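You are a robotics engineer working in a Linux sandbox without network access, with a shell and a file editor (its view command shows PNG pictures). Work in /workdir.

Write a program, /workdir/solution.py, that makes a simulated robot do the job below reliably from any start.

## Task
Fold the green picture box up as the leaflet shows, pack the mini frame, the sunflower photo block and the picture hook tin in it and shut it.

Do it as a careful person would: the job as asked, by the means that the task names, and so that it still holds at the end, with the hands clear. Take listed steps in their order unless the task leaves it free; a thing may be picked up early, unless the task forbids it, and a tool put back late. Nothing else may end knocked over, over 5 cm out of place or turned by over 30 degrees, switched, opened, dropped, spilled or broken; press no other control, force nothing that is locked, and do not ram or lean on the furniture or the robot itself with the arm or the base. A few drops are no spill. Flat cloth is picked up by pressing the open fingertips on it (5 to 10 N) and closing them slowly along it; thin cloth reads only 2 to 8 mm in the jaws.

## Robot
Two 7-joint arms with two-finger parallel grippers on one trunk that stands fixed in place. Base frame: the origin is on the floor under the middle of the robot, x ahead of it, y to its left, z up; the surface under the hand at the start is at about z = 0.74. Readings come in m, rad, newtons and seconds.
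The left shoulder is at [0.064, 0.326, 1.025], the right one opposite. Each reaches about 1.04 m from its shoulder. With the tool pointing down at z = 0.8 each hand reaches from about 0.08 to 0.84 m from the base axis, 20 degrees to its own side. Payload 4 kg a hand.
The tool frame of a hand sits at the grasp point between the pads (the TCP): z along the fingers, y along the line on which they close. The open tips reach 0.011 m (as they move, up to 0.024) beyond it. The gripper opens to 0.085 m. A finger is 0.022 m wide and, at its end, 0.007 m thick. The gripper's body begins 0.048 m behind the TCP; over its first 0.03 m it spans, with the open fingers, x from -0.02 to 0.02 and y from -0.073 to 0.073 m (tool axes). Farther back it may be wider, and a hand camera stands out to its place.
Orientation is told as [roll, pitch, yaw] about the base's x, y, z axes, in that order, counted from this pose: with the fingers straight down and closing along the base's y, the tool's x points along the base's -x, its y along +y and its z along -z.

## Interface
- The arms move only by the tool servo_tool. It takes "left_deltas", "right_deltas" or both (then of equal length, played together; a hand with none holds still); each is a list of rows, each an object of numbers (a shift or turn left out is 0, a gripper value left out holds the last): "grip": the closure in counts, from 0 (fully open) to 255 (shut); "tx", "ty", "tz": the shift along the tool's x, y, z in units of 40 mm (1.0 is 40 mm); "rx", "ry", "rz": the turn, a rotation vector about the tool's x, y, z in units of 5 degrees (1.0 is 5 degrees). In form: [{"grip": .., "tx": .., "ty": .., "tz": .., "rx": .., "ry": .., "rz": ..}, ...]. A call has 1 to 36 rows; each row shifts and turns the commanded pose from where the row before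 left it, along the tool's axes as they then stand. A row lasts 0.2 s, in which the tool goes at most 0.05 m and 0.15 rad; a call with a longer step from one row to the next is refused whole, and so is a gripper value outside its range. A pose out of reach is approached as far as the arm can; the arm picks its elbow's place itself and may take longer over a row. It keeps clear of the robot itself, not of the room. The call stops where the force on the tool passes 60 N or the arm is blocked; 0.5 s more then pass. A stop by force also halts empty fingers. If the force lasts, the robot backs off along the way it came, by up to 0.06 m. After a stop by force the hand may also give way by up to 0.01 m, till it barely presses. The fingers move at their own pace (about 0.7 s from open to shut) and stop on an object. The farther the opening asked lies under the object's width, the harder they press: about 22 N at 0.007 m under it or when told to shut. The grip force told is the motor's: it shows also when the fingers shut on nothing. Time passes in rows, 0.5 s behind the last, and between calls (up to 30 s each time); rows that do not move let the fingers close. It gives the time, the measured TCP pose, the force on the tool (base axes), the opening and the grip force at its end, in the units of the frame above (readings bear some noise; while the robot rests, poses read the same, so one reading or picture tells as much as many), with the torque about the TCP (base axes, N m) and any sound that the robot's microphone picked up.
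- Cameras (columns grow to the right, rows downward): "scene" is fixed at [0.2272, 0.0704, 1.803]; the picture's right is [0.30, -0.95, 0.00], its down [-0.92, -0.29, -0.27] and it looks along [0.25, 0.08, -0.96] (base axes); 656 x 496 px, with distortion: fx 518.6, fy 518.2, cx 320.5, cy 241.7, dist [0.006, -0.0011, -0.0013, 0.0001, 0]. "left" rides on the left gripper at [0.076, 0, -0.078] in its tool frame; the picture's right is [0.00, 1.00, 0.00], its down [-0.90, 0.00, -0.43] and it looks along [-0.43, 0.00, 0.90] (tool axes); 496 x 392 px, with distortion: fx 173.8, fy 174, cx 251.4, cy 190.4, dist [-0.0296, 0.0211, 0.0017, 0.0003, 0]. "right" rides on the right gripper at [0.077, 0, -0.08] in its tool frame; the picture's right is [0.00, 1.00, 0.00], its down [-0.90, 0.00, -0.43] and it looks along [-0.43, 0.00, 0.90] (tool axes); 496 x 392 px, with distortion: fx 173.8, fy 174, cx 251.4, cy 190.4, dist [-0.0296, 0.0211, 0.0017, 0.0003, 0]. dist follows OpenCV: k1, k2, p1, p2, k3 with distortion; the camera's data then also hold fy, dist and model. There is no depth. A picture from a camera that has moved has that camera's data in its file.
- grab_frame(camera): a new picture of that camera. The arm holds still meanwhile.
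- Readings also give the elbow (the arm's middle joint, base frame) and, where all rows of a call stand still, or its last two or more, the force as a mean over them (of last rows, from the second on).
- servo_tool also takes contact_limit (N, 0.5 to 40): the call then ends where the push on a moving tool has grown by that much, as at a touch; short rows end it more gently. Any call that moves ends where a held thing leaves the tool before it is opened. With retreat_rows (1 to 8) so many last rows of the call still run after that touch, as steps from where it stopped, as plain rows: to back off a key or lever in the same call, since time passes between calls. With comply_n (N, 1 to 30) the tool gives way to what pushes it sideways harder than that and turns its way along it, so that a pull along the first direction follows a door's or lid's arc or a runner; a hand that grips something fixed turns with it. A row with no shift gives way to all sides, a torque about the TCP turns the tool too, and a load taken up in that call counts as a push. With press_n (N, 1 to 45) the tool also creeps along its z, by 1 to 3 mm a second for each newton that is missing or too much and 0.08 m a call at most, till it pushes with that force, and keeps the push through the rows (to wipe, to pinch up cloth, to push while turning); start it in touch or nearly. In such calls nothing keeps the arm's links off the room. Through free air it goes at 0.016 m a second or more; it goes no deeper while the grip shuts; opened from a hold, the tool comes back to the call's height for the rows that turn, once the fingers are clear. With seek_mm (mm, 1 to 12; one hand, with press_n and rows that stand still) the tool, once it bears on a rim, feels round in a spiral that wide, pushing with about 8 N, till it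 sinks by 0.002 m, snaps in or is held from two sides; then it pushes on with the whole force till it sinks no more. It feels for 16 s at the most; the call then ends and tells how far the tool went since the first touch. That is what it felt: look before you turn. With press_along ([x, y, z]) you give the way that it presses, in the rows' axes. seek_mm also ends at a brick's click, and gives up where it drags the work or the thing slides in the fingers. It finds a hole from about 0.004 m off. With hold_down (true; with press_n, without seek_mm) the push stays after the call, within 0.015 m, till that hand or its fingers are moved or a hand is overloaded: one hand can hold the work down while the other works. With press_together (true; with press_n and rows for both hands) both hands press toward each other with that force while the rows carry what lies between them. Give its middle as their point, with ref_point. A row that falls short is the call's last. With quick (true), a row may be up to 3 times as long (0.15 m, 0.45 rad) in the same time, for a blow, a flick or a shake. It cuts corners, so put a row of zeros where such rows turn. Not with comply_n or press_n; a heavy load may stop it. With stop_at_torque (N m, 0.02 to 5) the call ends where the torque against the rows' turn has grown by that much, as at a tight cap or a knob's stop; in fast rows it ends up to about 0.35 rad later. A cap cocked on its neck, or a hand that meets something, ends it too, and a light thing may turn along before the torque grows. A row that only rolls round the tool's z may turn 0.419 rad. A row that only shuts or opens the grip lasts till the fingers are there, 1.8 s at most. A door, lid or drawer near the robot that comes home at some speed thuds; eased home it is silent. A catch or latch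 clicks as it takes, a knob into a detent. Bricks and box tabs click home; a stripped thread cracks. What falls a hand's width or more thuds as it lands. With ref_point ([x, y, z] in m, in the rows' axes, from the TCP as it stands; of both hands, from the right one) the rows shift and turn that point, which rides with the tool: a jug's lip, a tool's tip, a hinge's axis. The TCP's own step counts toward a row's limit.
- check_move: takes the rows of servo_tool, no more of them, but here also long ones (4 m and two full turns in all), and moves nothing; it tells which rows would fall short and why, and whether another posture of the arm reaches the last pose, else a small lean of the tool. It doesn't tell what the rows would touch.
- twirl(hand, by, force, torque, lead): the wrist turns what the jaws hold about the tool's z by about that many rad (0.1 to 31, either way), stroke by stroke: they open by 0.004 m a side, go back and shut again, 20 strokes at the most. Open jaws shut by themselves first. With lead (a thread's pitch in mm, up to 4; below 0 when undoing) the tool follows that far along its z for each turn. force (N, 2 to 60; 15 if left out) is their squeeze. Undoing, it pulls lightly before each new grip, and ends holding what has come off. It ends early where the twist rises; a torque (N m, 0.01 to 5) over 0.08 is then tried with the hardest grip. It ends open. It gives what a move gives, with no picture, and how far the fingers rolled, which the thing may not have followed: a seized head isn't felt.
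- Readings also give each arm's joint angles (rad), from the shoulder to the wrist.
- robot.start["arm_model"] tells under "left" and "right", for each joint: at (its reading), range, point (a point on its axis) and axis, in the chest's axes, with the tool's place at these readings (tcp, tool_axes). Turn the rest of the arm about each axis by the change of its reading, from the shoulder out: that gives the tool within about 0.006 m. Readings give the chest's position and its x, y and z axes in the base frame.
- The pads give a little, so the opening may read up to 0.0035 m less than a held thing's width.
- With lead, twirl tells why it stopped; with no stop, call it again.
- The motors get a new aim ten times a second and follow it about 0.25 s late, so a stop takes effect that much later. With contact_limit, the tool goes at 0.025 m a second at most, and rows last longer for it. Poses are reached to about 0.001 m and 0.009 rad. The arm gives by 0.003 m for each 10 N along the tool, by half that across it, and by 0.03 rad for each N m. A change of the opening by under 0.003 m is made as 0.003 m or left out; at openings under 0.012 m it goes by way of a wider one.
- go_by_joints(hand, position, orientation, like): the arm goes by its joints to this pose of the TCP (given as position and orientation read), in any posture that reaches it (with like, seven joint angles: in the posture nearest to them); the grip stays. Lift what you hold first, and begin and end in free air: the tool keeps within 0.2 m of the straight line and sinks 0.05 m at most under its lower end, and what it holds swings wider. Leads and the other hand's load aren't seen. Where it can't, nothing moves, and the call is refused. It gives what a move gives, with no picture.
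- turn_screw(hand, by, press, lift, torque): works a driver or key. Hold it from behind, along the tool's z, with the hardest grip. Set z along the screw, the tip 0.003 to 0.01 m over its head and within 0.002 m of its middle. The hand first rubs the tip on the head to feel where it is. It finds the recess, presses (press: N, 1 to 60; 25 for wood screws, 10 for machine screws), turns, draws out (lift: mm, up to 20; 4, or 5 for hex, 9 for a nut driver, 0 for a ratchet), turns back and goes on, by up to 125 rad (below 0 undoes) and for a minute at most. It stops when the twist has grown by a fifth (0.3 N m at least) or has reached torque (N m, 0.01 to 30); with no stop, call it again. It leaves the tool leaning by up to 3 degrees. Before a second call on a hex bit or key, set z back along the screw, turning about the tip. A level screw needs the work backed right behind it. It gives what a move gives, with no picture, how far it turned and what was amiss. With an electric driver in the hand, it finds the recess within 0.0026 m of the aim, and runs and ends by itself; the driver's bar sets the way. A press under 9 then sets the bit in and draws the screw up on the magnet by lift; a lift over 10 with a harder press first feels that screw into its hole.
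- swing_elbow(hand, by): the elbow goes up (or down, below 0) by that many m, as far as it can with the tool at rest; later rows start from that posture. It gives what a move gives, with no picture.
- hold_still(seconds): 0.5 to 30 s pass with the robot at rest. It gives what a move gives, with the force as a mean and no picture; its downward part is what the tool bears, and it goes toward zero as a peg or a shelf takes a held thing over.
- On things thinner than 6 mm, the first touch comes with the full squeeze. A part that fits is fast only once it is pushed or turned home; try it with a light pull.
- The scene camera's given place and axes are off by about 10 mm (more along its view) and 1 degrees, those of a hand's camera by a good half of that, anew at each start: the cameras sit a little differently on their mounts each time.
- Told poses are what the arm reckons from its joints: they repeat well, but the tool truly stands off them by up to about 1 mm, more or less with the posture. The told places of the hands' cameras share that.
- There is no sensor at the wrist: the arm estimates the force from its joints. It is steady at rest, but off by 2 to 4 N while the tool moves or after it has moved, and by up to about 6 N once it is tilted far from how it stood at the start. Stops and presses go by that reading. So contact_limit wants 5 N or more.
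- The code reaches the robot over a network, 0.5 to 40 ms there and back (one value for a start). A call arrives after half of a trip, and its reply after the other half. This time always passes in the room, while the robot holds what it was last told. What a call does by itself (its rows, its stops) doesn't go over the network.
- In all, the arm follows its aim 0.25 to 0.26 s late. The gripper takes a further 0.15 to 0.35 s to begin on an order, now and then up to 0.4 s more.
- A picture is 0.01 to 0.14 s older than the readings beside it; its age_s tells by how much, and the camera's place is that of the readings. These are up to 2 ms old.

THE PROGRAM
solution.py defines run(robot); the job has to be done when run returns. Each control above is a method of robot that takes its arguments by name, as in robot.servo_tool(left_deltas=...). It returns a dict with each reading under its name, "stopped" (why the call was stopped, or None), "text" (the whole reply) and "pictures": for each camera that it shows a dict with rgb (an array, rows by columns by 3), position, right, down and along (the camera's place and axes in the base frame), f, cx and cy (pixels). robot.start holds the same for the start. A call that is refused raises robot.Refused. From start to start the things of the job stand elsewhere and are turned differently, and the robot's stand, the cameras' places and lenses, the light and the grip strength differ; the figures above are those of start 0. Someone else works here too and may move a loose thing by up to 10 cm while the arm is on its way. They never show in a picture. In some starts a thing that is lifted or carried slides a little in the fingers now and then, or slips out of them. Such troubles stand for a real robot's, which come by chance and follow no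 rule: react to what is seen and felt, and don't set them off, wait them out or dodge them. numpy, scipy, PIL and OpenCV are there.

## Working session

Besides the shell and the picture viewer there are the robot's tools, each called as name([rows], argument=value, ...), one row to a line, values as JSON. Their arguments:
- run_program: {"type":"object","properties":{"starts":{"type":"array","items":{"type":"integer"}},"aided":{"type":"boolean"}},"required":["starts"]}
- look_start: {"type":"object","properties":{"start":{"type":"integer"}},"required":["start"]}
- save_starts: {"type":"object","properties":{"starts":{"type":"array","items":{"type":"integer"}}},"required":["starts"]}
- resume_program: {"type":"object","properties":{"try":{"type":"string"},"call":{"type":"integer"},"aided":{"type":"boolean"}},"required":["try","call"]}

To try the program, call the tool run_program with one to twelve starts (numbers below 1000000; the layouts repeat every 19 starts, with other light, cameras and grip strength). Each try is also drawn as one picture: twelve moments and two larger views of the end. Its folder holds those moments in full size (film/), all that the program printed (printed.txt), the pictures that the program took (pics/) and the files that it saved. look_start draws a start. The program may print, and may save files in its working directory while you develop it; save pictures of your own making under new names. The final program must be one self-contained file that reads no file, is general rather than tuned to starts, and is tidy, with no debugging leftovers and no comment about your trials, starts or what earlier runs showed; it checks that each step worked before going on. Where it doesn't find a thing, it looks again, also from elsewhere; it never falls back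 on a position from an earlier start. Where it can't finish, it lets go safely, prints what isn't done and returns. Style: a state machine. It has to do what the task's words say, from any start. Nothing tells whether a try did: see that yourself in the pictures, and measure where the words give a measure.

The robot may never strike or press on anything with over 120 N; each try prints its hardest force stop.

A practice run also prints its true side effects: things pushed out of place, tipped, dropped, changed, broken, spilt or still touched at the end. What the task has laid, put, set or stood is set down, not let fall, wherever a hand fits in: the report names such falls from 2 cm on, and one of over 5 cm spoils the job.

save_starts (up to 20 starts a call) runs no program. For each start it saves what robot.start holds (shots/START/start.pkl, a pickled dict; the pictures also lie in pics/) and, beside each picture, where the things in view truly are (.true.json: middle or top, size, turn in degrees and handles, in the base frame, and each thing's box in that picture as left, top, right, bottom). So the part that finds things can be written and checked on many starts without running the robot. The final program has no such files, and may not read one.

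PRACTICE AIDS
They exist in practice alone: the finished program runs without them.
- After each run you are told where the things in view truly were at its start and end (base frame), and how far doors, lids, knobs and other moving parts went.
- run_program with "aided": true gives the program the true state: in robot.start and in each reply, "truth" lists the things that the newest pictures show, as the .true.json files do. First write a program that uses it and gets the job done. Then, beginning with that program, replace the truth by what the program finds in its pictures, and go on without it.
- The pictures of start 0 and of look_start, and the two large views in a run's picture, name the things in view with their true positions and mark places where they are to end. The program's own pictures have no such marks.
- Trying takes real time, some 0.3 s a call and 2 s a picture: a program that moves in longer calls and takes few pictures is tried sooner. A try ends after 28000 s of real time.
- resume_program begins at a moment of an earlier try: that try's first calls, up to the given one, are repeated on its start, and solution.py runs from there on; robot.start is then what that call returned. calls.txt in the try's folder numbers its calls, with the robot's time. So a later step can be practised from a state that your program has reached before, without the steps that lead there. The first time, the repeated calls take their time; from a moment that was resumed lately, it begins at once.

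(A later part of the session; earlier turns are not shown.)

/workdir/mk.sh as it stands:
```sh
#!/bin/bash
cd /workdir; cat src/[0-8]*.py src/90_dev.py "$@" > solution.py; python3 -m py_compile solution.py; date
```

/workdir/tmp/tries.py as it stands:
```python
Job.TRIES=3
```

```bash
cd /workdir && cat src/50_hands.py
```

```text
# ---------------------------------------------------------------- handwork

class Crease:
    """A level crease and the open hand that works on its panel with the outer finger's pad.

    The frame lies on the table under the crease, and its x points to the flat panel's edge.
    """

    def __init__(self, frame, hand, camera_side, length):
        self.frame, self.hand, self.camera_side, self.length = frame, hand, camera_side, length
        self.pad = 0, camera_side * OPEN / 2, 0

    def at(self, out, z, force=(0, 0), pitch=3):
        axes = rot_y(pitch) @ down(90 * self.camera_side)
        return self.frame.aim((out, 0, z), axes, OPEN, self.pad, (force[0], 0, force[1]))

    def before_edge(self, z):
        return self.at(self.length + 0.005, z)

    def on_arc(self, angle, radius, inward=0, onward=0, z=0, pitch=3):
        """The tip on the panel at that angle, pushing toward the crease and around it."""
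        force = -inward * cos(angle) - onward * sin(angle), onward * cos(angle) - inward * sin(angle)
        return self.at(radius * cos(angle), radius * sin(angle) + z, force, pitch)


class Hands:
    """The motions on the box, each in the box's frame. A side is -1 (near) or 1 (far).

    Card springs back to about 0.6 of the angle at which it was held, so whatever has to stand
    square by itself is bent far over and kept there for a while.
    """

    SETTING_TIME = 8

    def __init__(self, arms, box=None):
        self.arms = arms
        self.box = box
        self.holder = None

    def press_aim(self, hand, x, y, z, force=(0, 0, 0)):
        """The open fingertips on the box's floor, with the hand leaning out of the other's way."""
        end = 1 if hand == LEFT else -1
        for twist in range(0, 41, 5):
            axes = rot_z(end * twist) @ rot_x(-end * 30) @ down(-90 * end)
            if self.arms.models[hand].stretch(self.box.aim((x, y + end * twist / 2000, 0), axes)) < 0.705:
                break
        return self.box.aim((x, y + end * twist / 2000, z), axes, OPEN, (-HALF_FINGER_WIDTH, 0, 0), force)

    def hold(self, hand, x, y, force):
        self.arms.travel(hand, self.press_aim(hand, x, y, 0.012), 0.1)
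        self.arms.bear_down(hand, self.press_aim(hand, x, y, CARD - 0.001, force))
        self.holder = hand

    def release(self, height=0.09):
        if self.holder:
            hand, self.holder = self.holder, None
            self.arms.let_up(hand, height)

    def stand_by(self, hand):
        """Takes the hand to its own end of the box."""
        y, lean = (0.14, 0) if hand == LEFT else (-0.19, 15)
        aim = self.box.aim((0, y, 0.13), rot_x(lean) @ down(0), OPEN)
        self.arms.travel(hand, self.arms.models[hand].within_reach(aim), 0.11)

    def catch_edge(self, crease, push):
        """Slides a fingertip over the table against the panel's edge. Tells the edge's radius."""
        edge = crease.length
        self.arms.go(crease.hand, crease.before_edge(-0.001), crease.at(edge + 0.005, -0.001, (0, -5)),
                     crease.at(edge - 0.002, -0.001, (-4, -5)), crease.at(edge - 0.002, -0.001, (-push - 2, -5)),
                     step=0.004)
        return crease.frame.to_local(self.arms.spot(crease.hand, crease.pad))[0] - 0.0015

    def side_crease(self, side, y=0):
        return Crease(self.box.child((side * SIDE_X, y, 0), rot_z(90 - 90 * side)), LEFT, side, WALL)

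    def pry_side(self, side, push):
        """Breaks a side's crease, lifting the side by the grip of a pad on its edge."""
        arms, crease = self.arms, self.side_crease(side)
        arms.travel(LEFT, crease.before_edge(0.012), 0.07)
        idle = arms.push(LEFT)
        radius = self.catch_edge(crease, push)
        arms.go(LEFT, *(crease.at(radius, z, (-push, 0)) for z in (0, 0.001, 0.002, 0.003)))
        push += np.clip(push - (idle - arms.push(LEFT)) @ crease.frame.axes[:, 0], -2, 5)
        arms.go(LEFT, *(crease.on_arc(angle, radius, push, 6 * ramp(angle, 0, 14))
                        for angle in (4, 6, 8, 10, 13, 16, 20, 24, 28, 32, 36)))
        arms.go(LEFT, crease.on_arc(14, WALL), crease.at(WALL + 0.007, 0.012), crease.at(WALL + 0.007, 0.07), step=0.015)

    def fold_side(self, side):
        arms, crease = self.arms, self.side_crease(side, 0.08)
        arms.travel(LEFT, crease.at(WALL + 0.007, 0.01), 0.05)
        arms.go(LEFT, crease.at(WALL + 0.004, 0.003),
                *(crease.on_arc(angle, WALL - 0.011 * ramp(angle, 40, 90), 7 * ramp(angle, 60, 30),
                                5 * ramp(angle, 12, 30), -0.009 * ramp(angle, 90, 40))
                  for angle in range(12, 151, 6)))
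        arms.wait(self.SETTING_TIME)
        arms.go(LEFT, *(crease.on_arc(angle, 0.044) for angle in (130, 110, 90, 75)), crease.at(0.015, 0.085), step=0.015)

    def fold_ear(self, hand, side, limit):
        """Swings an ear in with the shut fingers: the left hand a back ear, the right a front one."""
        arms, end = self.arms, 1 if hand == LEFT else -1

        def at(angle, z=0.026):
            off = CARD / 2 + HALF_FINGER_WIDTH * (abs(cos(angle)) + abs(sin(angle)))
            x, y = SIDE_X - 0.042 * sin(angle) + off * cos(angle), EAR_Y + 0.042 * cos(angle) + off * sin(angle)
            return self.box.aim((side * x, end * y, z), rot_x(-end * 12) @ down(end * 90))

        arms.travel(hand, at(-38), 0.08)
        arms.go(hand, at(-18), *map(at, np.linspace(0, limit, 13)))
        arms.wait(self.SETTING_TIME)
        arms.go(hand, *map(at, (130, 110, 90, 70)), at(70, 0.085))

    def front_crease(self):
        return Crease(self.box.child((0, -WALL_Y, 0), rot_z(-90)), RIGHT, 1, WALL + WALL_TOP + INNER_WALL + 0.001)

    def fold_front(self, push):
        arms, crease = self.arms, self.front_crease()
        arms.travel(RIGHT, crease.before_edge(0.012), 0.08)
        radius = self.catch_edge(crease, 7)
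        arms.go(RIGHT, *(crease.at(radius, z, (-7, 0)) for z in (0, 0.002, 0.005, 0.01, 0.005)),
                crease.before_edge(0.005), step=0.005)
        radius = self.catch_edge(crease, push)
        arms.go(RIGHT, *(crease.on_arc(angle, radius - 0.003 * ramp(angle, 5, 25) - 0.004 * ramp(angle, 50, 80), push,
                                       2.5 * ramp(angle, 0, 25), pitch=3 + 17 * ramp(angle, 2, 20))
                         for angle in (0, 2, 5, *range(10, 91, 8))))
        arms.go(RIGHT, crease.on_arc(70, 0.106, pitch=20), crease.on_arc(42, 0.108, pitch=20),
                crease.at(0.1, 0.115, pitch=20))

    def roll_front(self):
        """Stands the front wall up with the shut fingers and rolls the inner wall over the ears."""
        arms = self.arms

        def at(y, z, lean=30, force=(0, 0)):
            return self.box.aim((0, y - WALL_Y, z), rot_x(lean) @ down(0), 0, (0, -FINGER * ramp(z, 0.06, 0.09), 0), (0, *force))

        def over(angle, ahead, force):
            return at(0.042 * sin(angle) + ahead, 0.057 + 0.042 * cos(angle), 30 - 25 * ramp(angle, 40, 130),
                      (force * cos(angle), -force * sin(angle)))

        arms.travel(RIGHT, at(-0.11, 0.115), 0.11)
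        arms.go(RIGHT, at(-0.11, 0.115), at(-0.11, 0.055),
                *(at(-0.098 * cos(angle) - 0.002, 0.098 * sin(angle)) for angle in range(40, 91, 10)))
        arms.go(RIGHT, *(over(angle, 0.006 * ramp(angle, 60, 90) - 0.002, 5) for angle in (*range(10, 81, 10), 85, 90)))
        arms.wait(3)
        arms.go(RIGHT, over(70, 0, 0), over(60, -0.008, 0), step=0.005)
        arms.go(RIGHT, *(over(angle, 0.02 * ramp(angle, 100, 130) - 0.012, 2) for angle in range(70, 151, 5)), step=0.003)
        arms.wait(3)
        arms.go(RIGHT, at(0.04, 0.06, 15), at(0.02, 0.085, 25), at(-0.02, 0.095), at(-0.05, 0.1))

    def wall_grip(self, y, z, lean, gap):
        """The right hand astride the front wall; y and z place the outer pad's tip."""
        return self.box.aim((0.025, y - WALL_Y, z), rot_x(lean) @ down(0), gap, (0, gap / 2, 0))

    def clamp_front(self):
        """Takes the front wall and the rolled inner wall between the jaws and closes them."""
        arms, at = self.arms, self.wall_grip
        arms.travel(RIGHT, at(-0.07, 0.09, 35, 0.045), 0.09)
        arms.go(RIGHT, at(-0.07, 0.04, 35, 0.045), at(-0.003, 0.042, 35, 0.045), step=0.012)
        arms.go(RIGHT, at(-0.003, 0.04, 17, 0.045), at(-0.003, 0.036, 0, 0.045), at(-0.003, 0.026, 0, 0.045), step=0.008)
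        arms.grip(RIGHT, 0.033, at(-0.003, 0.022, 0, 0.033))
        arms.grip(RIGHT, 0.022, at(-0.003, 0.02, 0, 0.022))
        arms.grip(RIGHT, 0, at(-0.002, 0.02, 0, 0.01))
        if arms.gap(RIGHT) > 0.012:
            arms.go(RIGHT, *(at(-0.002, 0.02, lean, 0.01)._replace(gap=0) for lean in (9, 9, 9, 0, 0, 0)), turn=3)

    def press_tabs_home(self):
        """Presses on the clamped wall's top till the tabs click, and lets the wall go."""
        arms = self.arms

        def at(z, force=0):
            return self.box.aim((-0.058, -EAR_Y, z), rot_x(-20) @ rot_y(-18) @ down(-90), force=(0, 0, -force))

        arms.travel(LEFT, at(0.066), 0.09)
        since_click = 0
        for _ in range(6):
            arms.go(LEFT, at(0.057, 42), at(0.057, 42))
            arms.grip(RIGHT, 0.014)
            since_click += arms.clicked
            if since_click == 3:
                break
            arms.go(LEFT, at(0.057, 15))
            arms.grip(RIGHT, 0)
        arms.wait(3)
        arms.go(LEFT, at(0.057), at(0.09), self.press_aim(LEFT, -0.03, 0.04, 0.11))
        arms.grip(RIGHT, 0.03)

    def drag(self, hand, place):
        """Slides the box to the place: the left hand by the near side, the right by the front wall."""
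        arms = self.arms
        point, axes = ((-SIDE_X - 0.003, 0.06, 0.025), down(-90)) if hand == LEFT else ((0, -EAR_Y, 0.025), down(0))
        arms.travel(hand, self.box.aim(point, axes)._replace(gap=0.04), 0.08)
        arms.grip(hand, 0)
        if arms.gap(hand) < 0.0012:
            raise StepFailed("the jaws missed the box's wall")
        arms.go(hand, place.aim(point, axes), step=0.008, turn=2.5)
        self.box = place
        arms.grip(hand, 0.03)
        self.stand_by(hand)

    def lid_frame(self, back, slope):
        """On the lid's crease, with y along the lid and z out of its inner face."""
        return self.box.child((0, WALL_Y + WALL * cos(back), CARD / 2 + WALL * sin(back)), rot_x(slope))

    def wing_grip(self, side, angle, back=48, slope=90, gap=0, spot=(0, 0, 0)):
        """The left hand astride a wing of the raised lid."""
        tilt = np.interp(angle, (30, 125), (15 if side < 0 else 0, 50))
        wing = self.lid_frame(back, slope).child((side * WING_X, 0.148, 0), rot_x(-90) @ rot_z(-side * angle))
        return wing.aim((side * 0.031, 0, 0), rot_y(side * tilt) @ down(0), gap, spot)

    def behind_wing(self, side, back, slope, depth, push=0, pitch=3):
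        """The left hand's outer pad on the back of a flat wing, that deep under its top edge."""
        point = self.lid_frame(back, slope).to_base((side * (WING_X + 0.029), WING_END - depth, -CARD / 2))
        return self.box.aim(self.box.to_local(point), rot_x(-pitch) @ down(0), OPEN, (0, -OPEN / 2, 0),
                            (0, -push * cos(slope + 12), -push * sin(slope - 12)))

    def take_wing(self, side, back, slope, push):
        """Stands the lid up by the end of a flat wing, and pinches the wing."""
        arms, short = self.arms, 0

        def back_at(angle):
            return back + min(0.36 * (angle - slope), 9)

        def at(angle):
            depth = short + np.interp(angle, (0, 25, 45, 90), (0, 0.0015, 0.006, 0.016))
            return self.behind_wing(side, back_at(angle), angle, depth, push * ramp(angle, 60, 40),
                                    np.interp(angle, (10, 40, 60, 90), (3, 14, 14, 0)) * ramp(slope, 55, 40))

        if slope < 5:
            crease = Crease(self.box.child((side * (WING_X + 0.029), WALL_Y + WALL, 0), rot_z(90)), LEFT, -1, WING_END)
            arms.travel(LEFT, crease.before_edge(0.012), 0.08)
            back, slope, short = 0, 0, WING_END - self.catch_edge(crease, push - 1)
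        else:
            short, first = 0.004, at(slope)
            behind = first.position + self.box.axes @ (0, 0.03, -0.008)
            arms.travel(LEFT, first._replace(position=behind, force=np.zeros(3)), 0.08 + 0.23 * sin(slope))
        for angles in ((0, 0.5, 1.5, 4, 8, 13, 19, 25), (31, 38, 45, 52), (60, 68, 76, 83, 90)):
            arms.go(LEFT, *(at(angle) for angle in angles if angle >= slope))
        arms.go(LEFT, *(self.wing_grip(side, 0, back_at(90), gap=gap, spot=(0, -0.46 * gap, 0))
                        for gap in (0.06, 0.06, 0.04, 0.04, 0.02, 0.02, 0, 0, 0, 0)))
        if not 0.0012 < arms.gap(LEFT) < 0.006:
            raise StepFailed("the jaws missed the wing")

    def raise_back_wall(self, side):
        """Folds the back wall up by the pinched wing. The lid leans in, or its crease would flatten."""
        poses = [self.wing_grip(side, 0, back, max(90, back + 28)) for back in (20, 35, 48, 62, 70, 78, 84, 90)]
        self.arms.go(LEFT, *poses, step=0.008)
        self.arms.wait(3)
        self.arms.go(LEFT, *poses[:1:-1], step=0.012)

    def bend_wing(self, side):
        arms = self.arms
        arms.go(LEFT, *(self.wing_grip(side, angle) for angle in range(0, 131, 10)))
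        arms.wait(3)
        arms.go(LEFT, *(self.wing_grip(side, angle) for angle in (115, 100, 85, 75)))
        arms.grip(LEFT, 0.02)
        arms.go(LEFT, self.wing_grip(side, 75, gap=0.02, spot=(0, 0, 0.04)))

    def over_lid(self, azimuth=0):
        return self.box.aim((0, 0.2, 0.31), rot_y(-10) @ down(azimuth), OPEN)

    def squeeze_wing(self, side, last_gap):
        """Takes the lid and its bent wing between the jaws, and squeezes the wing far over."""
        arms = self.arms

        def at(inset, swing, gap, slope=90, tilt=15):
            upright = rot_x(-np.interp(slope, (55, 80), (80, 90)))
            hinge = self.lid_frame(0.53 * slope, slope).child((side * WING_X, 0.158, -CARD / 2), upright)
            return hinge.aim((-side * inset, 0, 0), rot_y(side * tilt) @ down(side * swing), gap,
                             (-side * HALF_FINGER_WIDTH, -gap / 2, 0))

        def beside(x, y, z, lean):
            return self.box.aim((side * x, y, z), rot_y(-side * lean) @ down(0), 0.06)

        arms.travel(LEFT, beside(0.15, 0.07, 0.19, 10), 0.19)
        arms.raise_elbow(LEFT)
        arms.go(LEFT, beside(0.15, 0.22, 0.15, 10), at(-0.02, 50, 0.06, 55, -5), at(0.012, 50, 0.06, 55, 5),
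                *(at(0.012, 50, 0.06, slope, 8) for slope in range(62, 91, 7)))
        arms.go(LEFT, *[at(0.012, 50, 0.05)] * 3, at(0.012, 40, 0.042), at(0.012, 30, 0.037))
        arms.go(LEFT, at(0.012, 0, 0.032))
        arms.grip(LEFT, 0.025, at(0.024, 0, 0.025))
        arms.grip(LEFT, last_gap, at(0.032, 0, last_gap))
        arms.wait(self.SETTING_TIME)
        arms.go(LEFT, *[at(0.024, 0, 0.035)] * 3, *[at(0.012, 0, 0.07)] * 3, at(0.012, 0, 0.07, 75, 10),
                at(0.012, 0, 0.07, 62, 8), at(-0.03, 0, 0.07, 62, -5), beside(0.13, 0.22, 0.29, 12 + 10 * side), self.over_lid())

    def bend_flap(self, rest_back, rest_slope):
        arms = self.arms

        def at(angle, gap=0.0, lift=0, back=rest_back, slope=rest_slope):
            flap = self.lid_frame(back, slope).child((0, LID, 0), rot_x(angle - 90))
            return flap.aim((0, 0, 0.02 + lift), down(0), gap)

        arms.travel(LEFT, at(22, OPEN, 0.06), 0.29)
        arms.go(LEFT, at(22, OPEN, -0.003), *[at(22, 0.04)] * 2, *[at(22)] * 4)
        if arms.gap(LEFT) > 0.0012:
            arms.go(LEFT, *(at(angle, back=30, slope=56) for angle in range(35, 101, 5)))
            arms.wait(4)
            arms.go(LEFT, at(80), at(70), *[at(58, 0.02)] * 3, at(58, 0.02, 0.045))

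    def back_push(self, y, z, lean, gap=OPEN):
        """The left hand behind the box: y and z place its lower tip, the upper one meets the lid."""
        return self.box.aim((0, WALL_Y + y, z), rot_x(-lean) @ down(0), gap, (0, -gap / 2, 0))

    def front_stop(self, y, z, lean=36):
        """The right hand's open fingertips before the front wall."""
        return self.box.aim((0, y - WALL_Y, z), rot_x(lean) @ down(-90), OPEN, (-HALF_FINGER_WIDTH, 0, 0))

    def shut_lid(self):
        """The left hand stands the back wall up and rolls the lid down; the right tucks the flap in."""
        arms, push, stop = self.arms, self.back_push, self.front_stop

        def roll(*leans):
            arms.go(LEFT, *(push(0, 0.035 - (65 - lean) / 15000, lean) for lean in leans), turn=2)

        arms.travel(RIGHT, stop(-0.02, 0.03), 0.09)
        arms.go(RIGHT, stop(-0.0025, 0.03))
        arms.travel(LEFT, push(0.25, 0.27, 0, 0.02), 0.3)
        arms.go(LEFT, *(push(*pose, 0.02) for pose in ((0.26, 0.12, 5), (0.215, 0.06, 17), (0.15, 0.03, 31), (0.08, 0.02, 48))),
                step=0.025)
        arms.raise_elbow(LEFT)
        arms.grip(LEFT, OPEN, push(0.075, 0.015, 48))
        arms.go(LEFT, push(0.03, 0.02, 60), push(0.015, 0.03, 68), push(0.006, 0.036, 68), push(0, 0.036, 66), step=0.006)
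        roll(60, 50, 42, 35)
        arms.go(RIGHT, stop(-0.04, 0.03), stop(-0.04, 0.045, 8), stop(-0.015, 0.062, 8))
        arms.go(RIGHT, stop(0.016, 0.062, 8), step=0.005)
        roll(30, 25, 21)
        arms.go(RIGHT, stop(-0.012, 0.062, 8), stop(-0.012, 0.03, 20), stop(-0.0025, 0.03, 20))
        roll(18, 16, 14)
        arms.wait(self.SETTING_TIME)
        arms.go(LEFT, push(0.01, 0.04, 14), push(0.01, 0.15, 14))
        arms.go(RIGHT, stop(-0.05, 0.03, 20), stop(-0.05, 0.15, 20))
```

```bash
cd /workdir && cat src/10_base.py src/20_box.py
```

```text
"""Fold the green picture box, pack the three things in it and shut it."""
import re
from collections import Counter, namedtuple
from enum import Enum
from itertools import product

import cv2
import numpy as np
from scipy.optimize import least_squares
from scipy.spatial.transform import Rotation

LEFT, RIGHT = "left", "right"
HANDS = (LEFT, RIGHT)
CAMERAS = ("scene", LEFT, RIGHT)
TABLE_Z = 0.74

# The box's frame lies on the table under the middle of its floor: x runs from the near side
# to the far side, y from the front wall to the back wall. Lengths in m, angles in degrees.
CARD = 0.003
SIDE_X = 0.0965
WALL_Y = 0.1015
EAR_Y = 0.0982
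WALL = 0.053
EAR = 0.06
WALL_TOP = 0.007
INNER_WALL = 0.051
LID = 0.193
WING_X = 0.092
WING = 0.045
WING_END = 0.177
FLAP = 0.045

OPEN = 0.085
FINGER = 0.007
HALF_FINGER_WIDTH = 0.011
TOOL_DOWN = np.diag([-1.0, 1.0, -1.0])
JOINT_STIFFNESS = np.array([750.0, 640.0, 800.0, 950.0, 700.0, 700.0, 700.0])
LONGEST_LEAD, LONGEST_CREEP = 0.031, 0.043
UPPER_ARM, FOREARM, WRIST = 0.4208, 0.3143, 0.3095


# ---------------------------------------------------------------- geometry

def vec(*values):
    return np.array(values, float)


def sin(angle):
    return np.sin(np.radians(angle))


def cos(angle):
    return np.cos(np.radians(angle))


def rot_x(a):
    return np.array([[1, 0, 0], [0, cos(a), -sin(a)], [0, sin(a), cos(a)]])


def rot_y(a):
    return np.array([[cos(a), 0, sin(a)], [0, 1, 0], [-sin(a), 0, cos(a)]])


def rot_z(a):
    return np.array([[cos(a), -sin(a), 0], [sin(a), cos(a), 0], [0, 0, 1]])


def ramp(value, start, end):
    """0 before start, 1 behind end, linear between."""
    return float(np.clip((value - start) / (end - start), 0, 1))


def wrap(angle, period=360):
    return (angle + period / 2) % period - period / 2


def down(azimuth):
    """Tool axes with the fingers straight down and the hand camera toward that azimuth."""
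    return rot_z(azimuth - 180) @ TOOL_DOWN


def tip_reach(gap):
    """How far the fingertips stand beyond the TCP at this opening."""
    return np.sqrt(0.0575 ** 2 - (min(max(gap, 0), OPEN) / 2 - 0.0057) ** 2) - 0.033


# A TCP pose in the base frame, with the opening and the force that the tips are to exert.
Aim = namedtuple("Aim", "position axes gap force")


class Frame:
    """A place and three axes in the base frame."""

    def __init__(self, origin, axes):
        self.origin, self.axes = vec(*origin), axes

    @property
    def yaw(self):
        return np.degrees(np.arctan2(self.axes[1, 0], self.axes[0, 0]))

    def to_base(self, points):
        return self.origin + np.asarray(points, float) @ self.axes.T

    def to_local(self, points):
        return (np.asarray(points, float) - self.origin) @ self.axes

    def child(self, point, turn):
        """The frame that lies at a point of this one, turned by that matrix."""
        return Frame(self.to_base(point), self.axes @ turn)

    def aim(self, point, axes, gap=0.0, spot=(0, 0, 0), force=(0, 0, 0)):
        """The aim that puts a spot of the hand (tool axes, from between the tips) at the point."""
        axes = self.axes @ axes
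        position = self.to_base(point) - axes @ (vec(*spot) + vec(0, 0, tip_reach(gap)))
        return Aim(position, axes, gap, self.axes @ vec(*force))


TABLE = Frame((0, 0, TABLE_Z), np.eye(3))


class StepFailed(Exception):
    """A step did not come out as it should."""


# ---------------------------------------------------------------- arms

class ArmModel:
    """Kinematics of one arm, and how it gives under a load."""

    def __init__(self, model, chest):
        self.zero = np.array(model["at"])
        self.low, self.high = np.array(model["range"]).T
        self.points = np.array(model["point"]) + chest
        axes = np.array(model["axis"])
        self.joint_axes = axes / np.linalg.norm(axes, axis=1, keepdims=True)
        self.tcp = np.array(model["tcp"]) + chest
        self.tool_axes = np.array(model["tool_axes"]).T

    def forward(self, joints):
        """The TCP's position, its axes and its Jacobian."""
        turn, shift = np.eye(3), np.zeros(3)
        points, axes = [], []
        steps = Rotation.from_rotvec(self.joint_axes * (joints - self.zero)[:, None]).as_matrix()
        for axis, point, step in zip(self.joint_axes, self.points, steps):
            points.append(turn @ point + shift)
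            axes.append(turn @ axis)
            shift = shift + turn @ (point - step @ point)
            turn = turn @ step
        tcp = turn @ self.tcp + shift
        jacobian = np.vstack([np.cross(axes, tcp - np.array(points)).T, np.array(axes).T])
        return tcp, turn @ self.tool_axes, jacobian

    def stretch(self, aim):
        """How far the wrist is from the shoulder at this aim."""
        return np.linalg.norm(aim.position - WRIST * aim.axes[:, 2] - self.points[1])

    def within_reach(self, aim):
        """The aim, drawn toward the shoulder at its own height if the arm would fall short."""
        reach = aim.position - WRIST * aim.axes[:, 2] - self.points[1]
        share = min(np.sqrt(0.72 ** 2 - reach[2] ** 2) / np.hypot(*reach[:2]), 1)
        return aim._replace(position=aim.position - (1 - share) * reach * (1, 1, 0))

    def strain(self, positions, directions):
        """How near the arm is to its limits (0: at ease, 1: at one) with the tool there."""
        reach = positions - WRIST * directions - self.points[1]
        stretch = np.linalg.norm(reach, axis=-1)
        reach /= stretch[..., None]
        along = np.clip((stretch ** 2 + FOREARM ** 2 - UPPER_ARM ** 2) / (2 * stretch * FOREARM), -1, 1)
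        outward = np.sum(reach * directions, axis=-1)
        upward = (directions[..., 2] - reach[..., 2] * outward) / np.sqrt(1 - reach[..., 2] ** 2)
        bend = np.arccos(np.clip(along * outward - np.sqrt(1 - along ** 2) * upward, -1, 1))
        return np.max([(stretch - 0.685) / 0.05, (0.3 - stretch) / 0.055, (bend - 1.7) / 0.4], axis=0)

    def heading(self, aim):
        """The azimuth from the shoulder to the wrist."""
        x, y, _ = aim.position - WRIST * aim.axes[:, 2] - self.points[1]
        return np.degrees(np.arctan2(y, x))

    def attitude(self, aim):
        """The aim's lean, as a rotation vector, and its azimuth, within the wrist's range."""
        pivot = np.cross((0, 0, -1), aim.axes[:, 2])
        lean = pivot / max(np.linalg.norm(pivot), 1e-9) * np.arccos(np.clip(-aim.axes[2, 2], -1, 1))
        x, y, _ = Rotation.from_rotvec(-lean).apply(aim.axes[:, 0])
        heading = self.heading(aim)
        return np.r_[lean, heading + wrap(np.degrees(np.arctan2(y, x)) - heading)]

    def posture(self, aim):
        """Joint angles that reach the aim with the elbow up."""
        reach = aim.position - self.points[0]
        heading = np.arctan2(reach[1], reach[0]) * self.joint_axes[0][2]
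        weights = vec(1, 1, 1, 0.3, 0.3, 0.3)
        found = []
        for wrist in (-2.0, 0.0, 2.0):
            joints = vec(heading, 0.5, 0, 1.6, 0, 1.0, wrist)
            for _ in range(40):
                tcp, axes, jacobian = self.forward(joints)
                turn = Rotation.from_matrix(aim.axes @ axes.T).as_rotvec()
                error = weights * np.r_[aim.position - tcp, turn]
                jacobian = weights[:, None] * jacobian
                jacobian[:, 2] = 0
                step = jacobian.T @ np.linalg.solve(jacobian @ jacobian.T + 1e-4 * np.eye(6), error)
                joints = np.clip(joints + step / max(1, np.abs(step).max() / 0.4), self.low, self.high)
            found.append((np.linalg.norm(error), tuple(joints)))
        return np.array(min(found)[1])

    def compliance(self, joints):
        """The fingertips' shift for each newton on them (a 3 by 3 matrix)."""
        _, axes, jacobian = self.forward(joints)
        at_tips = jacobian[:3] + np.cross(jacobian[3:].T, axes[:, 2] * 0.018).T
        return at_tips / JOINT_STIFFNESS @ at_tips.T


def fill_in(start, way, step, turn):
    """The way from the start on, cut into aims that lie one row apart."""
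    aims = []
    for end in way:
        twist = Rotation.from_matrix(start.axes.T @ end.axes).as_rotvec()
        rows = int(np.ceil(max(np.linalg.norm(end.position - start.position) / step,
                               np.linalg.norm(twist) / np.radians(turn),
                               np.linalg.norm(end.force - start.force) / 8.0, 0.5)))
        for part in np.arange(1, rows + 1) / rows:
            aims.append(Aim(start.position + part * (end.position - start.position),
                            start.axes @ Rotation.from_rotvec(part * twist).as_matrix(),
                            end.gap, start.force + part * (end.force - start.force)))
        start = end
    return aims


class Arms:
    """Moves the two hands through aims and keeps the newest readings."""

    def __init__(self, robot):
        self.robot = robot
        self.reading = robot.start
        chest = np.array(robot.start["chest position"])
        self.models = {hand: ArmModel(robot.start["arm_model"][hand], chest) for hand in HANDS}
        self.aims, self.commanded = {}, {}
        self.clicked = False
        for hand in HANDS:
            self.resync(hand, self.gap(hand))

    def pose(self, hand):
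        axes = Rotation.from_euler("xyz", self.reading[hand + "_orientation"]).as_matrix()
        return np.array(self.reading[hand + "_position"]), axes @ TOOL_DOWN

    def gap(self, hand):
        return self.reading[hand + "_finger_gap"]

    def joints(self, hand):
        return np.array(self.reading[hand + "_joint angles"])

    def spot(self, hand, spot=(0, 0, 0)):
        """Where a spot of the hand (tool axes, from between the tips) is."""
        position, axes = self.pose(hand)
        return position + axes @ (vec(*spot) + vec(0, 0, tip_reach(self.gap(hand))))

    def push(self, hand):
        """The force that the hand exerts."""
        return -np.array(self.reading[hand + "_force"])

    def resync(self, hand, gap=None):
        """Takes the measured pose as the commanded one, as after a stop."""
        self.commanded[hand] = self.pose(hand)
        gap = self.aims[hand].gap if gap is None else gap
        self.aims[hand] = Aim(*self.commanded[hand], gap, np.zeros(3))

    def call(self, tool, **arguments):
        self.reading = getattr(self.robot, tool)(**arguments)
        self.clicked |= bool(re.search(r"heard:.*click", self.reading["text"]))
        return self.reading

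    def picture(self, camera):
        return self.robot.grab_frame(camera=camera)["pictures"][camera]

    def _rows(self, hand, aims):
        give = self.models[hand].compliance(self.joints(hand))
        position, axes = self.commanded[hand]
        rows = []
        for aim in aims:
            lead = give @ aim.force
            goal = aim.position + lead / max(1, np.linalg.norm(lead) / LONGEST_LEAD)
            shift = axes.T @ (goal - position) / 0.04
            turn = Rotation.from_matrix(axes.T @ aim.axes).as_rotvec(degrees=True) / 5
            grip = np.clip(255 * (1 - aim.gap / OPEN), 0, 255)
            values = map(float, (*shift, *turn, grip))
            rows.append(dict(zip(("tx", "ty", "tz", "rx", "ry", "rz", "grip"), values)))
            position, axes = goal, aim.axes
        return rows, (position, axes)

    def move(self, ways, step=0.035, turn=7.5, **options):
        """Plays each hand's way of aims. Tells whether a contact_limit ended it early."""
        while any(ways.values()):
            paths = {hand: fill_in(self.aims[hand], way, step, turn) for hand, way in ways.items() if way}
            length = min(36, max(map(len, paths.values())))
            arguments, ends = dict(options), {}
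            for hand, path in paths.items():
                aims = (path + path[-1:] * length)[:length]
                arguments[hand + "_deltas"], commanded = self._rows(hand, aims)
                ends[hand] = aims[-1], commanded
            reply = self.call("servo_tool", **arguments)
            stopped = reply["stopped"]
            short = [hand for hand in paths if hand + " hand out of reach" in reply["text"]]
            for hand in paths:
                self.aims[hand], self.commanded[hand] = ends[hand]
                if stopped or hand in short:
                    self.resync(hand)
            for hand in short:
                if np.linalg.norm(self.pose(hand)[0] - ends[hand][0].position) > 0.01:
                    raise StepFailed(f"the {hand} hand does not reach")
            if stopped and "left the tool" in stopped:
                length = int(re.search(r"row (\d+)", stopped).group(1)) - 1
            elif stopped and "contact_limit" in options:
                return True
            elif stopped:
                raise StepFailed(stopped)
            ways = {hand: path[length:] for hand, path in paths.items()}
        return False

    def go(self, hand, *way, **options):
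        return self.move({hand: way}, **options)

    def grip(self, hand, gap, aim=None):
        """Sets the opening, at the given aim or where the hand is."""
        self.go(hand, *[(aim or self.aims[hand])._replace(gap=gap)] * 4)

    def rise(self, hand, by):
        """Lifts the hand into free air, where the measured pose tells the commanded one."""
        aim = self.aims[hand]._replace(force=np.zeros(3))
        self.go(hand, aim, self.models[hand].within_reach(aim._replace(position=aim.position + vec(0, 0, by))))
        self.resync(hand)

    def travel(self, hand, aim, height):
        """Goes to the aim with the tips at least that high over the table on the way."""
        start = self.aims[hand]._replace(force=np.zeros(3))
        ends = [np.r_[np.maximum(end.position, (-9, -9, TABLE_Z + height + tip_reach(0))),
                      self.models[hand].attitude(end)] for end in (start, aim)]
        legs = 1 + int(abs(ends[1][-1] - ends[0][-1]) / 30)
        across = [aim._replace(position=pose[:3], axes=Rotation.from_rotvec(pose[3:6]).as_matrix() @ down(pose[6]))
                  for pose in np.linspace(*ends, legs + 1)[1:]]
        self.go(hand, start._replace(position=ends[0][:3]), *across, *fill_in(across[-1], [aim], 0.018, 7.5))

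    def bear_down(self, hand, aim):
        """Comes down on the aim, builds up its force and keeps it."""
        idle = self.push(hand)
        part = aim.force * min(1, 20 / np.linalg.norm(aim.force))
        self.go(hand, aim._replace(force=np.zeros(3)), aim._replace(force=part), step=0.005)
        part = part + np.clip(part - (self.push(hand) - idle), -6, 6)
        give = self.models[hand].compliance(self.joints(hand))
        along = give @ part / np.linalg.norm(give @ part)
        self.go(hand, aim._replace(force=part))
        force = aim.force * min(1, LONGEST_CREEP / np.linalg.norm(give @ aim.force))
        self.go(hand, *[self.aims[hand]] * 3, press_n=float(force @ along), hold_down=True,
                press_along=(aim.axes.T @ along).tolist())

    def let_up(self, hand, by):
        """Ends bear_down, backing off the way it pressed, and lifts the hand."""
        aim = self.aims[hand]
        excess = np.linalg.norm(self.push(hand)) * 1.3 / np.linalg.norm(aim.force)
        self.go(hand, aim._replace(force=aim.force * (1 - excess)))
        self.resync(hand)
        self.rise(hand, by)

    def wait(self, seconds):
        self.call("hold_still", seconds=seconds)

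    def raise_elbow(self, hand):
        self.call("swing_elbow", hand=hand, by=0.15)
        self.resync(hand)

    def go_by_joints(self, hand, aim):
        """Goes to the aim and ends with the elbow up."""
        orientation = Rotation.from_matrix(aim.axes @ TOOL_DOWN.T).as_euler("xyz")
        reply = self.call("go_by_joints", hand=hand, position=aim.position.tolist(),
                          orientation=orientation.tolist(),
                          like=self.models[hand].posture(aim).tolist())
        self.resync(hand)
        if reply["stopped"]:
            raise StepFailed(reply["stopped"])


# ---------------------------------------------------------------- the box

# A panel's own frame lies in the middle of its crease: x along the crease, y toward the free
# edge, z out of the inner face. place and turn give that frame in the parent's when flat.
Panel = namedtuple("Panel", "parent place turn outline")
SIDE_NAME = {-1: "near", 1: "far"}


def symmetric(*corners):
    return [*corners, *((-x, y) for x, y in reversed(corners))]


def oblong(half_width, length):
    return symmetric((half_width, 0), (half_width, length))


def list_panels():
    tab = (0.072, INNER_WALL), (0.071, INNER_WALL + CARD), (0.038, INNER_WALL + CARD), (0.037, INNER_WALL)
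    panels = {
        "floor": Panel(None, (0, 0), 0, symmetric((SIDE_X, -WALL_Y), (SIDE_X, WALL_Y))),
        "front wall": Panel("floor", (0, -WALL_Y), 180, oblong(0.098, WALL)),
        "wall top": Panel("front wall", (0, WALL), 0, oblong(0.094, WALL_TOP)),
        "inner wall": Panel("wall top", (0, WALL_TOP), 0, symmetric((0.0923, 0), (0.0923, INNER_WALL), *tab)),
        "back wall": Panel("floor", (0, WALL_Y), 0, oblong(0.098, WALL)),
        "lid": Panel("back wall", (0, WALL), 0, oblong(WING_X, LID)),
        "flap": Panel("lid", (0, LID), 0, symmetric((0.088, 0), (0.075, FLAP))),
    }
    ear = [(-0.0235, 0), (0.0247, 0), (0.0247, 0.04), (0.015, EAR), (-0.0235, EAR)]
    wing = [(0.006, 0), (0.186, 0), (0.17, WING), (0.055, WING), (0.027, 0.03), (0.012, 0.015)]
    for side, name in SIDE_NAME.items():
        panels[f"{name} side"] = Panel("floor", (side * SIDE_X, 0), -90 * side, oblong(EAR_Y, WALL))
        panels[f"{name} wing"] = Panel("lid", (side * WING_X, 0), -90 * side, [(-side * x, y) for x, y in wing])
        for end, label in ((-1, "front"), (1, "back")):
            panels[f"{name} {label} ear"] = Panel(f"{name} side", (-side * end * EAR_Y, WALL / 2), 90 * side * end,
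                                                  [(side * end * x, y) for x, y in ear])
    return panels


PANELS = list_panels()
LID_BORDER = symmetric((0.073, 0.02), (0.073, LID - 0.02))


def carried_by(names):
    """These panels and all that hang on them."""
    carried = []
    for name, panel in PANELS.items():
        if name in names or panel.parent in carried:
            carried.append(name)
    return carried


def sides_of(outline):
    """The starts, ends and outward normals of an outline's sides."""
    starts = np.c_[outline, np.zeros(len(outline))]
    ends = np.roll(starts, -1, axis=0)
    normals = np.cross(ends - starts, np.cross(starts, ends).sum(axis=0))
    return starts, ends, normals / np.linalg.norm(normals, axis=1, keepdims=True)


def points_on(outline, spacing=0.005):
    """Points along an outline, and the outward normal at each."""
    points, normals = [], []
    for start, end, normal in zip(*sides_of(outline)):
        count = int(np.linalg.norm(end - start) / spacing)
        points += [start + (end - start) * (index + 0.5) / count for index in range(count)]
        normals += [normal] * count
    return np.array(points), np.array(normals)


RIMS = {name: points_on(panel.outline) for name, panel in PANELS.items()}
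HULLS = {name: sides_of(cv2.convexHull(np.float32(panel.outline))[:, 0]) for name, panel in PANELS.items()}


def panel_frames(box, folds):
    """Each panel's frame, with the creases bent by the angles in folds."""
    frames = {None: box.child((0, 0, CARD / 2), np.eye(3))}
    for name, panel in PANELS.items():
        frames[name] = frames[panel.parent].child((*panel.place, 0), rot_z(panel.turn) @ rot_x(folds.get(name, 0)))
    del frames[None]
    return frames


def first_hit(frames, eye, points):
    """Where each ray from the eye meets the card first, as a share of the way to its point."""
    nearest = np.full(len(points), np.inf)
    for name, frame in frames.items():
        start, rays = frame.to_local(eye), (points - eye) @ frame.axes
        share = (np.copysign(CARD / 2, start[2]) - start[2]) / (rays[:, 2] + 1e-12)
        corners, _, normals = HULLS[name]
        inside = ((start + share[:, None] * rays) @ normals.T <= np.sum(corners * normals, axis=1)).all(axis=1)
        nearest = np.where(inside & (share > 0), np.minimum(nearest, share), nearest)
    return nearest
```

```bash
cd /workdir && ./mk.sh tmp/tries.py && cat src/90_dev.py
```

```text
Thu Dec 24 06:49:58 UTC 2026

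# ======================= development harness
import pickle, time, sys, traceback
np.set_printoptions(precision=4, suppress=True, linewidth=200)
TN = {'near side':'left side','far side':'right side','near front ear':'left front ear','far front ear':'right front ear','near back ear':'left back ear','far back ear':'right back ear','front wall':'front wall','wall top':'wall top','inner wall':'inner wall','back wall':'back wall','lid':'lid','near wing':'left lid wing','far wing':'right lid wing','flap':'lid flap'}
SH = {'left side':'Ns','right side':'Fs','left front ear':'NF','right front ear':'FF','left back ear':'NB','right back ear':'FB','front wall':'fw','wall top':'wt','inner wall':'iw','back wall':'bw','lid':'lid','left lid wing':'Nw','right lid wing':'Fw','lid flap':'fl'}
TRUTH = {}; NOW = {}; LOG = []; PICS = []; LINES = []; LOCS = []; JOB = []; NCALL = [0]; CHEAT = [False]; STATES = []
def say(o): LINES.append(o)
def note(rep):
    NOW.clear()
    for t in rep.get('truth', []) or []:
        n = t['name'].replace('green picture box', 'box').replace('box ', ''); TRUTH[n] = NOW[n] = t
def truebox():
    b = TRUTH['box']; c = np.array(b['centre']); ys = []
    for n, a in (('left side',180),('right side',0),('front wall',-90),('back wall',90)):
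        if n in NOW:
            d = np.array(NOW[n]['pivot'])-c; ys.append((np.degrees(np.arctan2(d[1], d[0]))-a-b['yaw']+180) % 360-180)
    return Frame((c[0], c[1], 0.74), rot_z(b['yaw']+np.clip(np.mean(ys+[0]),-.5,.5)))
LAST = {}
def changed(k, v, tol=0.9):
    if np.abs(np.array(LAST.get(k, 0))-v).max() > tol: LAST[k] = v; return True
def tstate():
    o = ''
    if 'box' in NOW and changed('box', np.r_[np.array(NOW['box']['centre'])*1000, NOW['box']['yaw'], NOW['box']['tilt']]): b = NOW['box']; o += f"box={b['centre'][0]:.3f},{b['centre'][1]:.3f},{b['centre'][2]:.3f},{b['yaw']:.0f},{b['tilt']} "
    return o + ' '.join(f"{k}={NOW[n]['now']:.0f}" for n, k in SH.items() if n in NOW and changed(k, NOW[n]['now']))
_call = Arms.call; _locate = Job.locate
def where():
    f = sys._getframe(2); names = []
    while f:
        if type(f.f_locals.get('self')).__name__ in ('Job', 'Hands') or f.f_code.co_name == 'experiment': names.append(f'{f.f_code.co_name}:{f.f_lineno}')
        f = f.f_back
    return names[0] if names else ''
def call(self, tool, **a):
    NCALL[0] += 1; rep = _call(self, tool, **a); note(rep)
    o = f"{NCALL[0]} {rep['t']:.0f}s {where()} " + tstate()
    for h in HANDS:
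        if h+'_deltas' in a or a.get('hand') == h:
            B = truebox() if 'box' in TRUTH else (JOB[0].hands.box or TABLE)
            p = B.to_local(self.spot(h))*1000; F = B.axes.T @ self.push(h)
            o += f" |{h[0]} {p[0]:.1f},{p[1]:.1f},{p[2]:.1f} F{F[0]:.0f},{F[1]:.0f},{F[2]:.0f} g{self.gap(h)*1000:.1f}"
    say(o)
    for l in rep['text'].split('\n'):
        if not l.startswith(('t:', 'left_', 'right_', 'chest', 'left joints', 'right joints', 'truth', 'stops so far')): say(f"   >> {l[:230]} {rep['left_joint angles'] if 'left hand' in l else ''} {rep['right_joint angles'] if 'right hand' in l else ''}")
    LOG.append((NCALL[0], {k: v for k, v in rep.items() if k != 'pictures'}, dict(self.commanded), a, where()))
    return rep
def picture(self, cam):
    rep = self.robot.grab_frame(camera=cam); note(rep); NCALL[0] += 1; t = tstate()
    if t: say(f"{NCALL[0]} pic {cam} {t}")
    PICS.append((NCALL[0], cam, where(), rep['pictures'][cam], dict(NOW), {k: v for k, v in self.reading.items() if k not in ('pictures','text','truth')}))
    return rep['pictures'][cam]
def fr(b): return b and (b.origin, b.axes)
def locate(self, *creases):
    before = fr(self.hands.box), dict(self.folds); n = len(PICS)
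    views = _locate(self, *creases); b = self.hands.box
    names = list(dict.fromkeys(sum((c if isinstance(c, tuple) else (c,) for c in creases), ())))
    o = f"{NCALL[0]} LOC {b.origin[0]:.4f},{b.origin[1]:.4f},{b.yaw:.1f}"; tb = None; tf = {}
    if 'box' in TRUTH:
        tb = truebox(); e = tb.to_local(b.origin)*1000; o += f" err {e[0]:.1f},{e[1]:.1f},{b.yaw-tb.yaw:.1f}"; tf = {k: TRUTH[v]['now'] for k, v in TN.items() if v in TRUTH}
    say(o + ''.join(f" {SH[TN[k]]}={self.folds[k]:.0f}" + (f"/{tf[k]:.0f}" if k in tf else '') for k in names))
    LOCS.append(dict(call=NCALL[0], pics=(n, len(PICS)), before=before, creases=creases, after=(fr(b), dict(self.folds)), true=(fr(tb), tf)))
    if CHEAT[0] and tb:
        self.folds.update({k: tf[k] for k in names if k in tf})
        if np.linalg.norm(e) > 3 or abs(b.yaw-tb.yaw) > 1: self.hands.box = tb
    return views
Arms.call = call; Arms.picture = picture; Job.locate = locate
def snapshot(j):
    return dict(box=fr(j.hands.box), folds=dict(j.folds), holder=j.hands.holder, packed=set(j.packed), mounts=dict(j.sight.mounts), balances={k: v.copy() for k, v in j.sight.balances.items()}, clicked=j.arms.clicked,
                aims={h: tuple(a) for h, a in j.arms.aims.items()}, commanded=dict(j.arms.commanded), room=j.room and dict(j.room.__dict__, things={k: fr(v) for k, v in j.room.things.items()}))
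def wrap_state(st):
    inner = getattr(Job, st.name.lower())
    def outer(job):
        if st in STOP: return State.DONE
        if SKIP and st is not SKIP[0]: return SKIP[0]
        SKIP.clear(); say(f'== {st.name} try {job.attempt} after call {NCALL[0]}'); STATES.append((st.name, NCALL[0], snapshot(job)))
        try: return inner(job)
        except Exception as e: say(f'!! {e}'); raise
    setattr(Job, st.name.lower(), outer)
STOP = []; SKIP = []
for _s in list(State)[:-1]: wrap_state(_s)
def restore(j, s):
    j.hands.box = Frame(*s['box']); j.folds = s['folds']; j.hands.holder = s['holder']; j.packed = s['packed']; j.sight.mounts = s['mounts']; j.sight.balances = s['balances']; j.arms.clicked = s['clicked']
    j.arms.aims = {h: Aim(*a) for h, a in s['aims'].items()}; j.arms.commanded = s['commanded']
    j.room = Room.__new__(Room); j.room.__dict__.update(s['room']); j.room.things = {k: Frame(*v) for k, v in s['room']['things'].items()}
def experiment(j): j.run()
RESUME = None
def run(robot):
    note(robot.start); j = Job(robot); JOB.append(j)
    if RESUME:
        import base64, zlib
        name, NCALL[0], s = pickle.loads(zlib.decompress(base64.b64decode(RESUME))); restore(j, s); SKIP.append(State[name])
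    try: experiment(j)
    except Exception: print(traceback.format_exc()[-900:])
    finally:
        for n, v in (('log', LOG), ('pics', PICS), ('locs', LOCS), ('states', STATES)): pickle.dump(v, open(n+'.pkl', 'wb'))
        open('trace.txt', 'w').write('\n'.join(LINES)+'\n')
        print('final', ' '.join(f"{k}={TRUTH[n]['now']:.0f}" for n, k in SH.items() if n in TRUTH))
```

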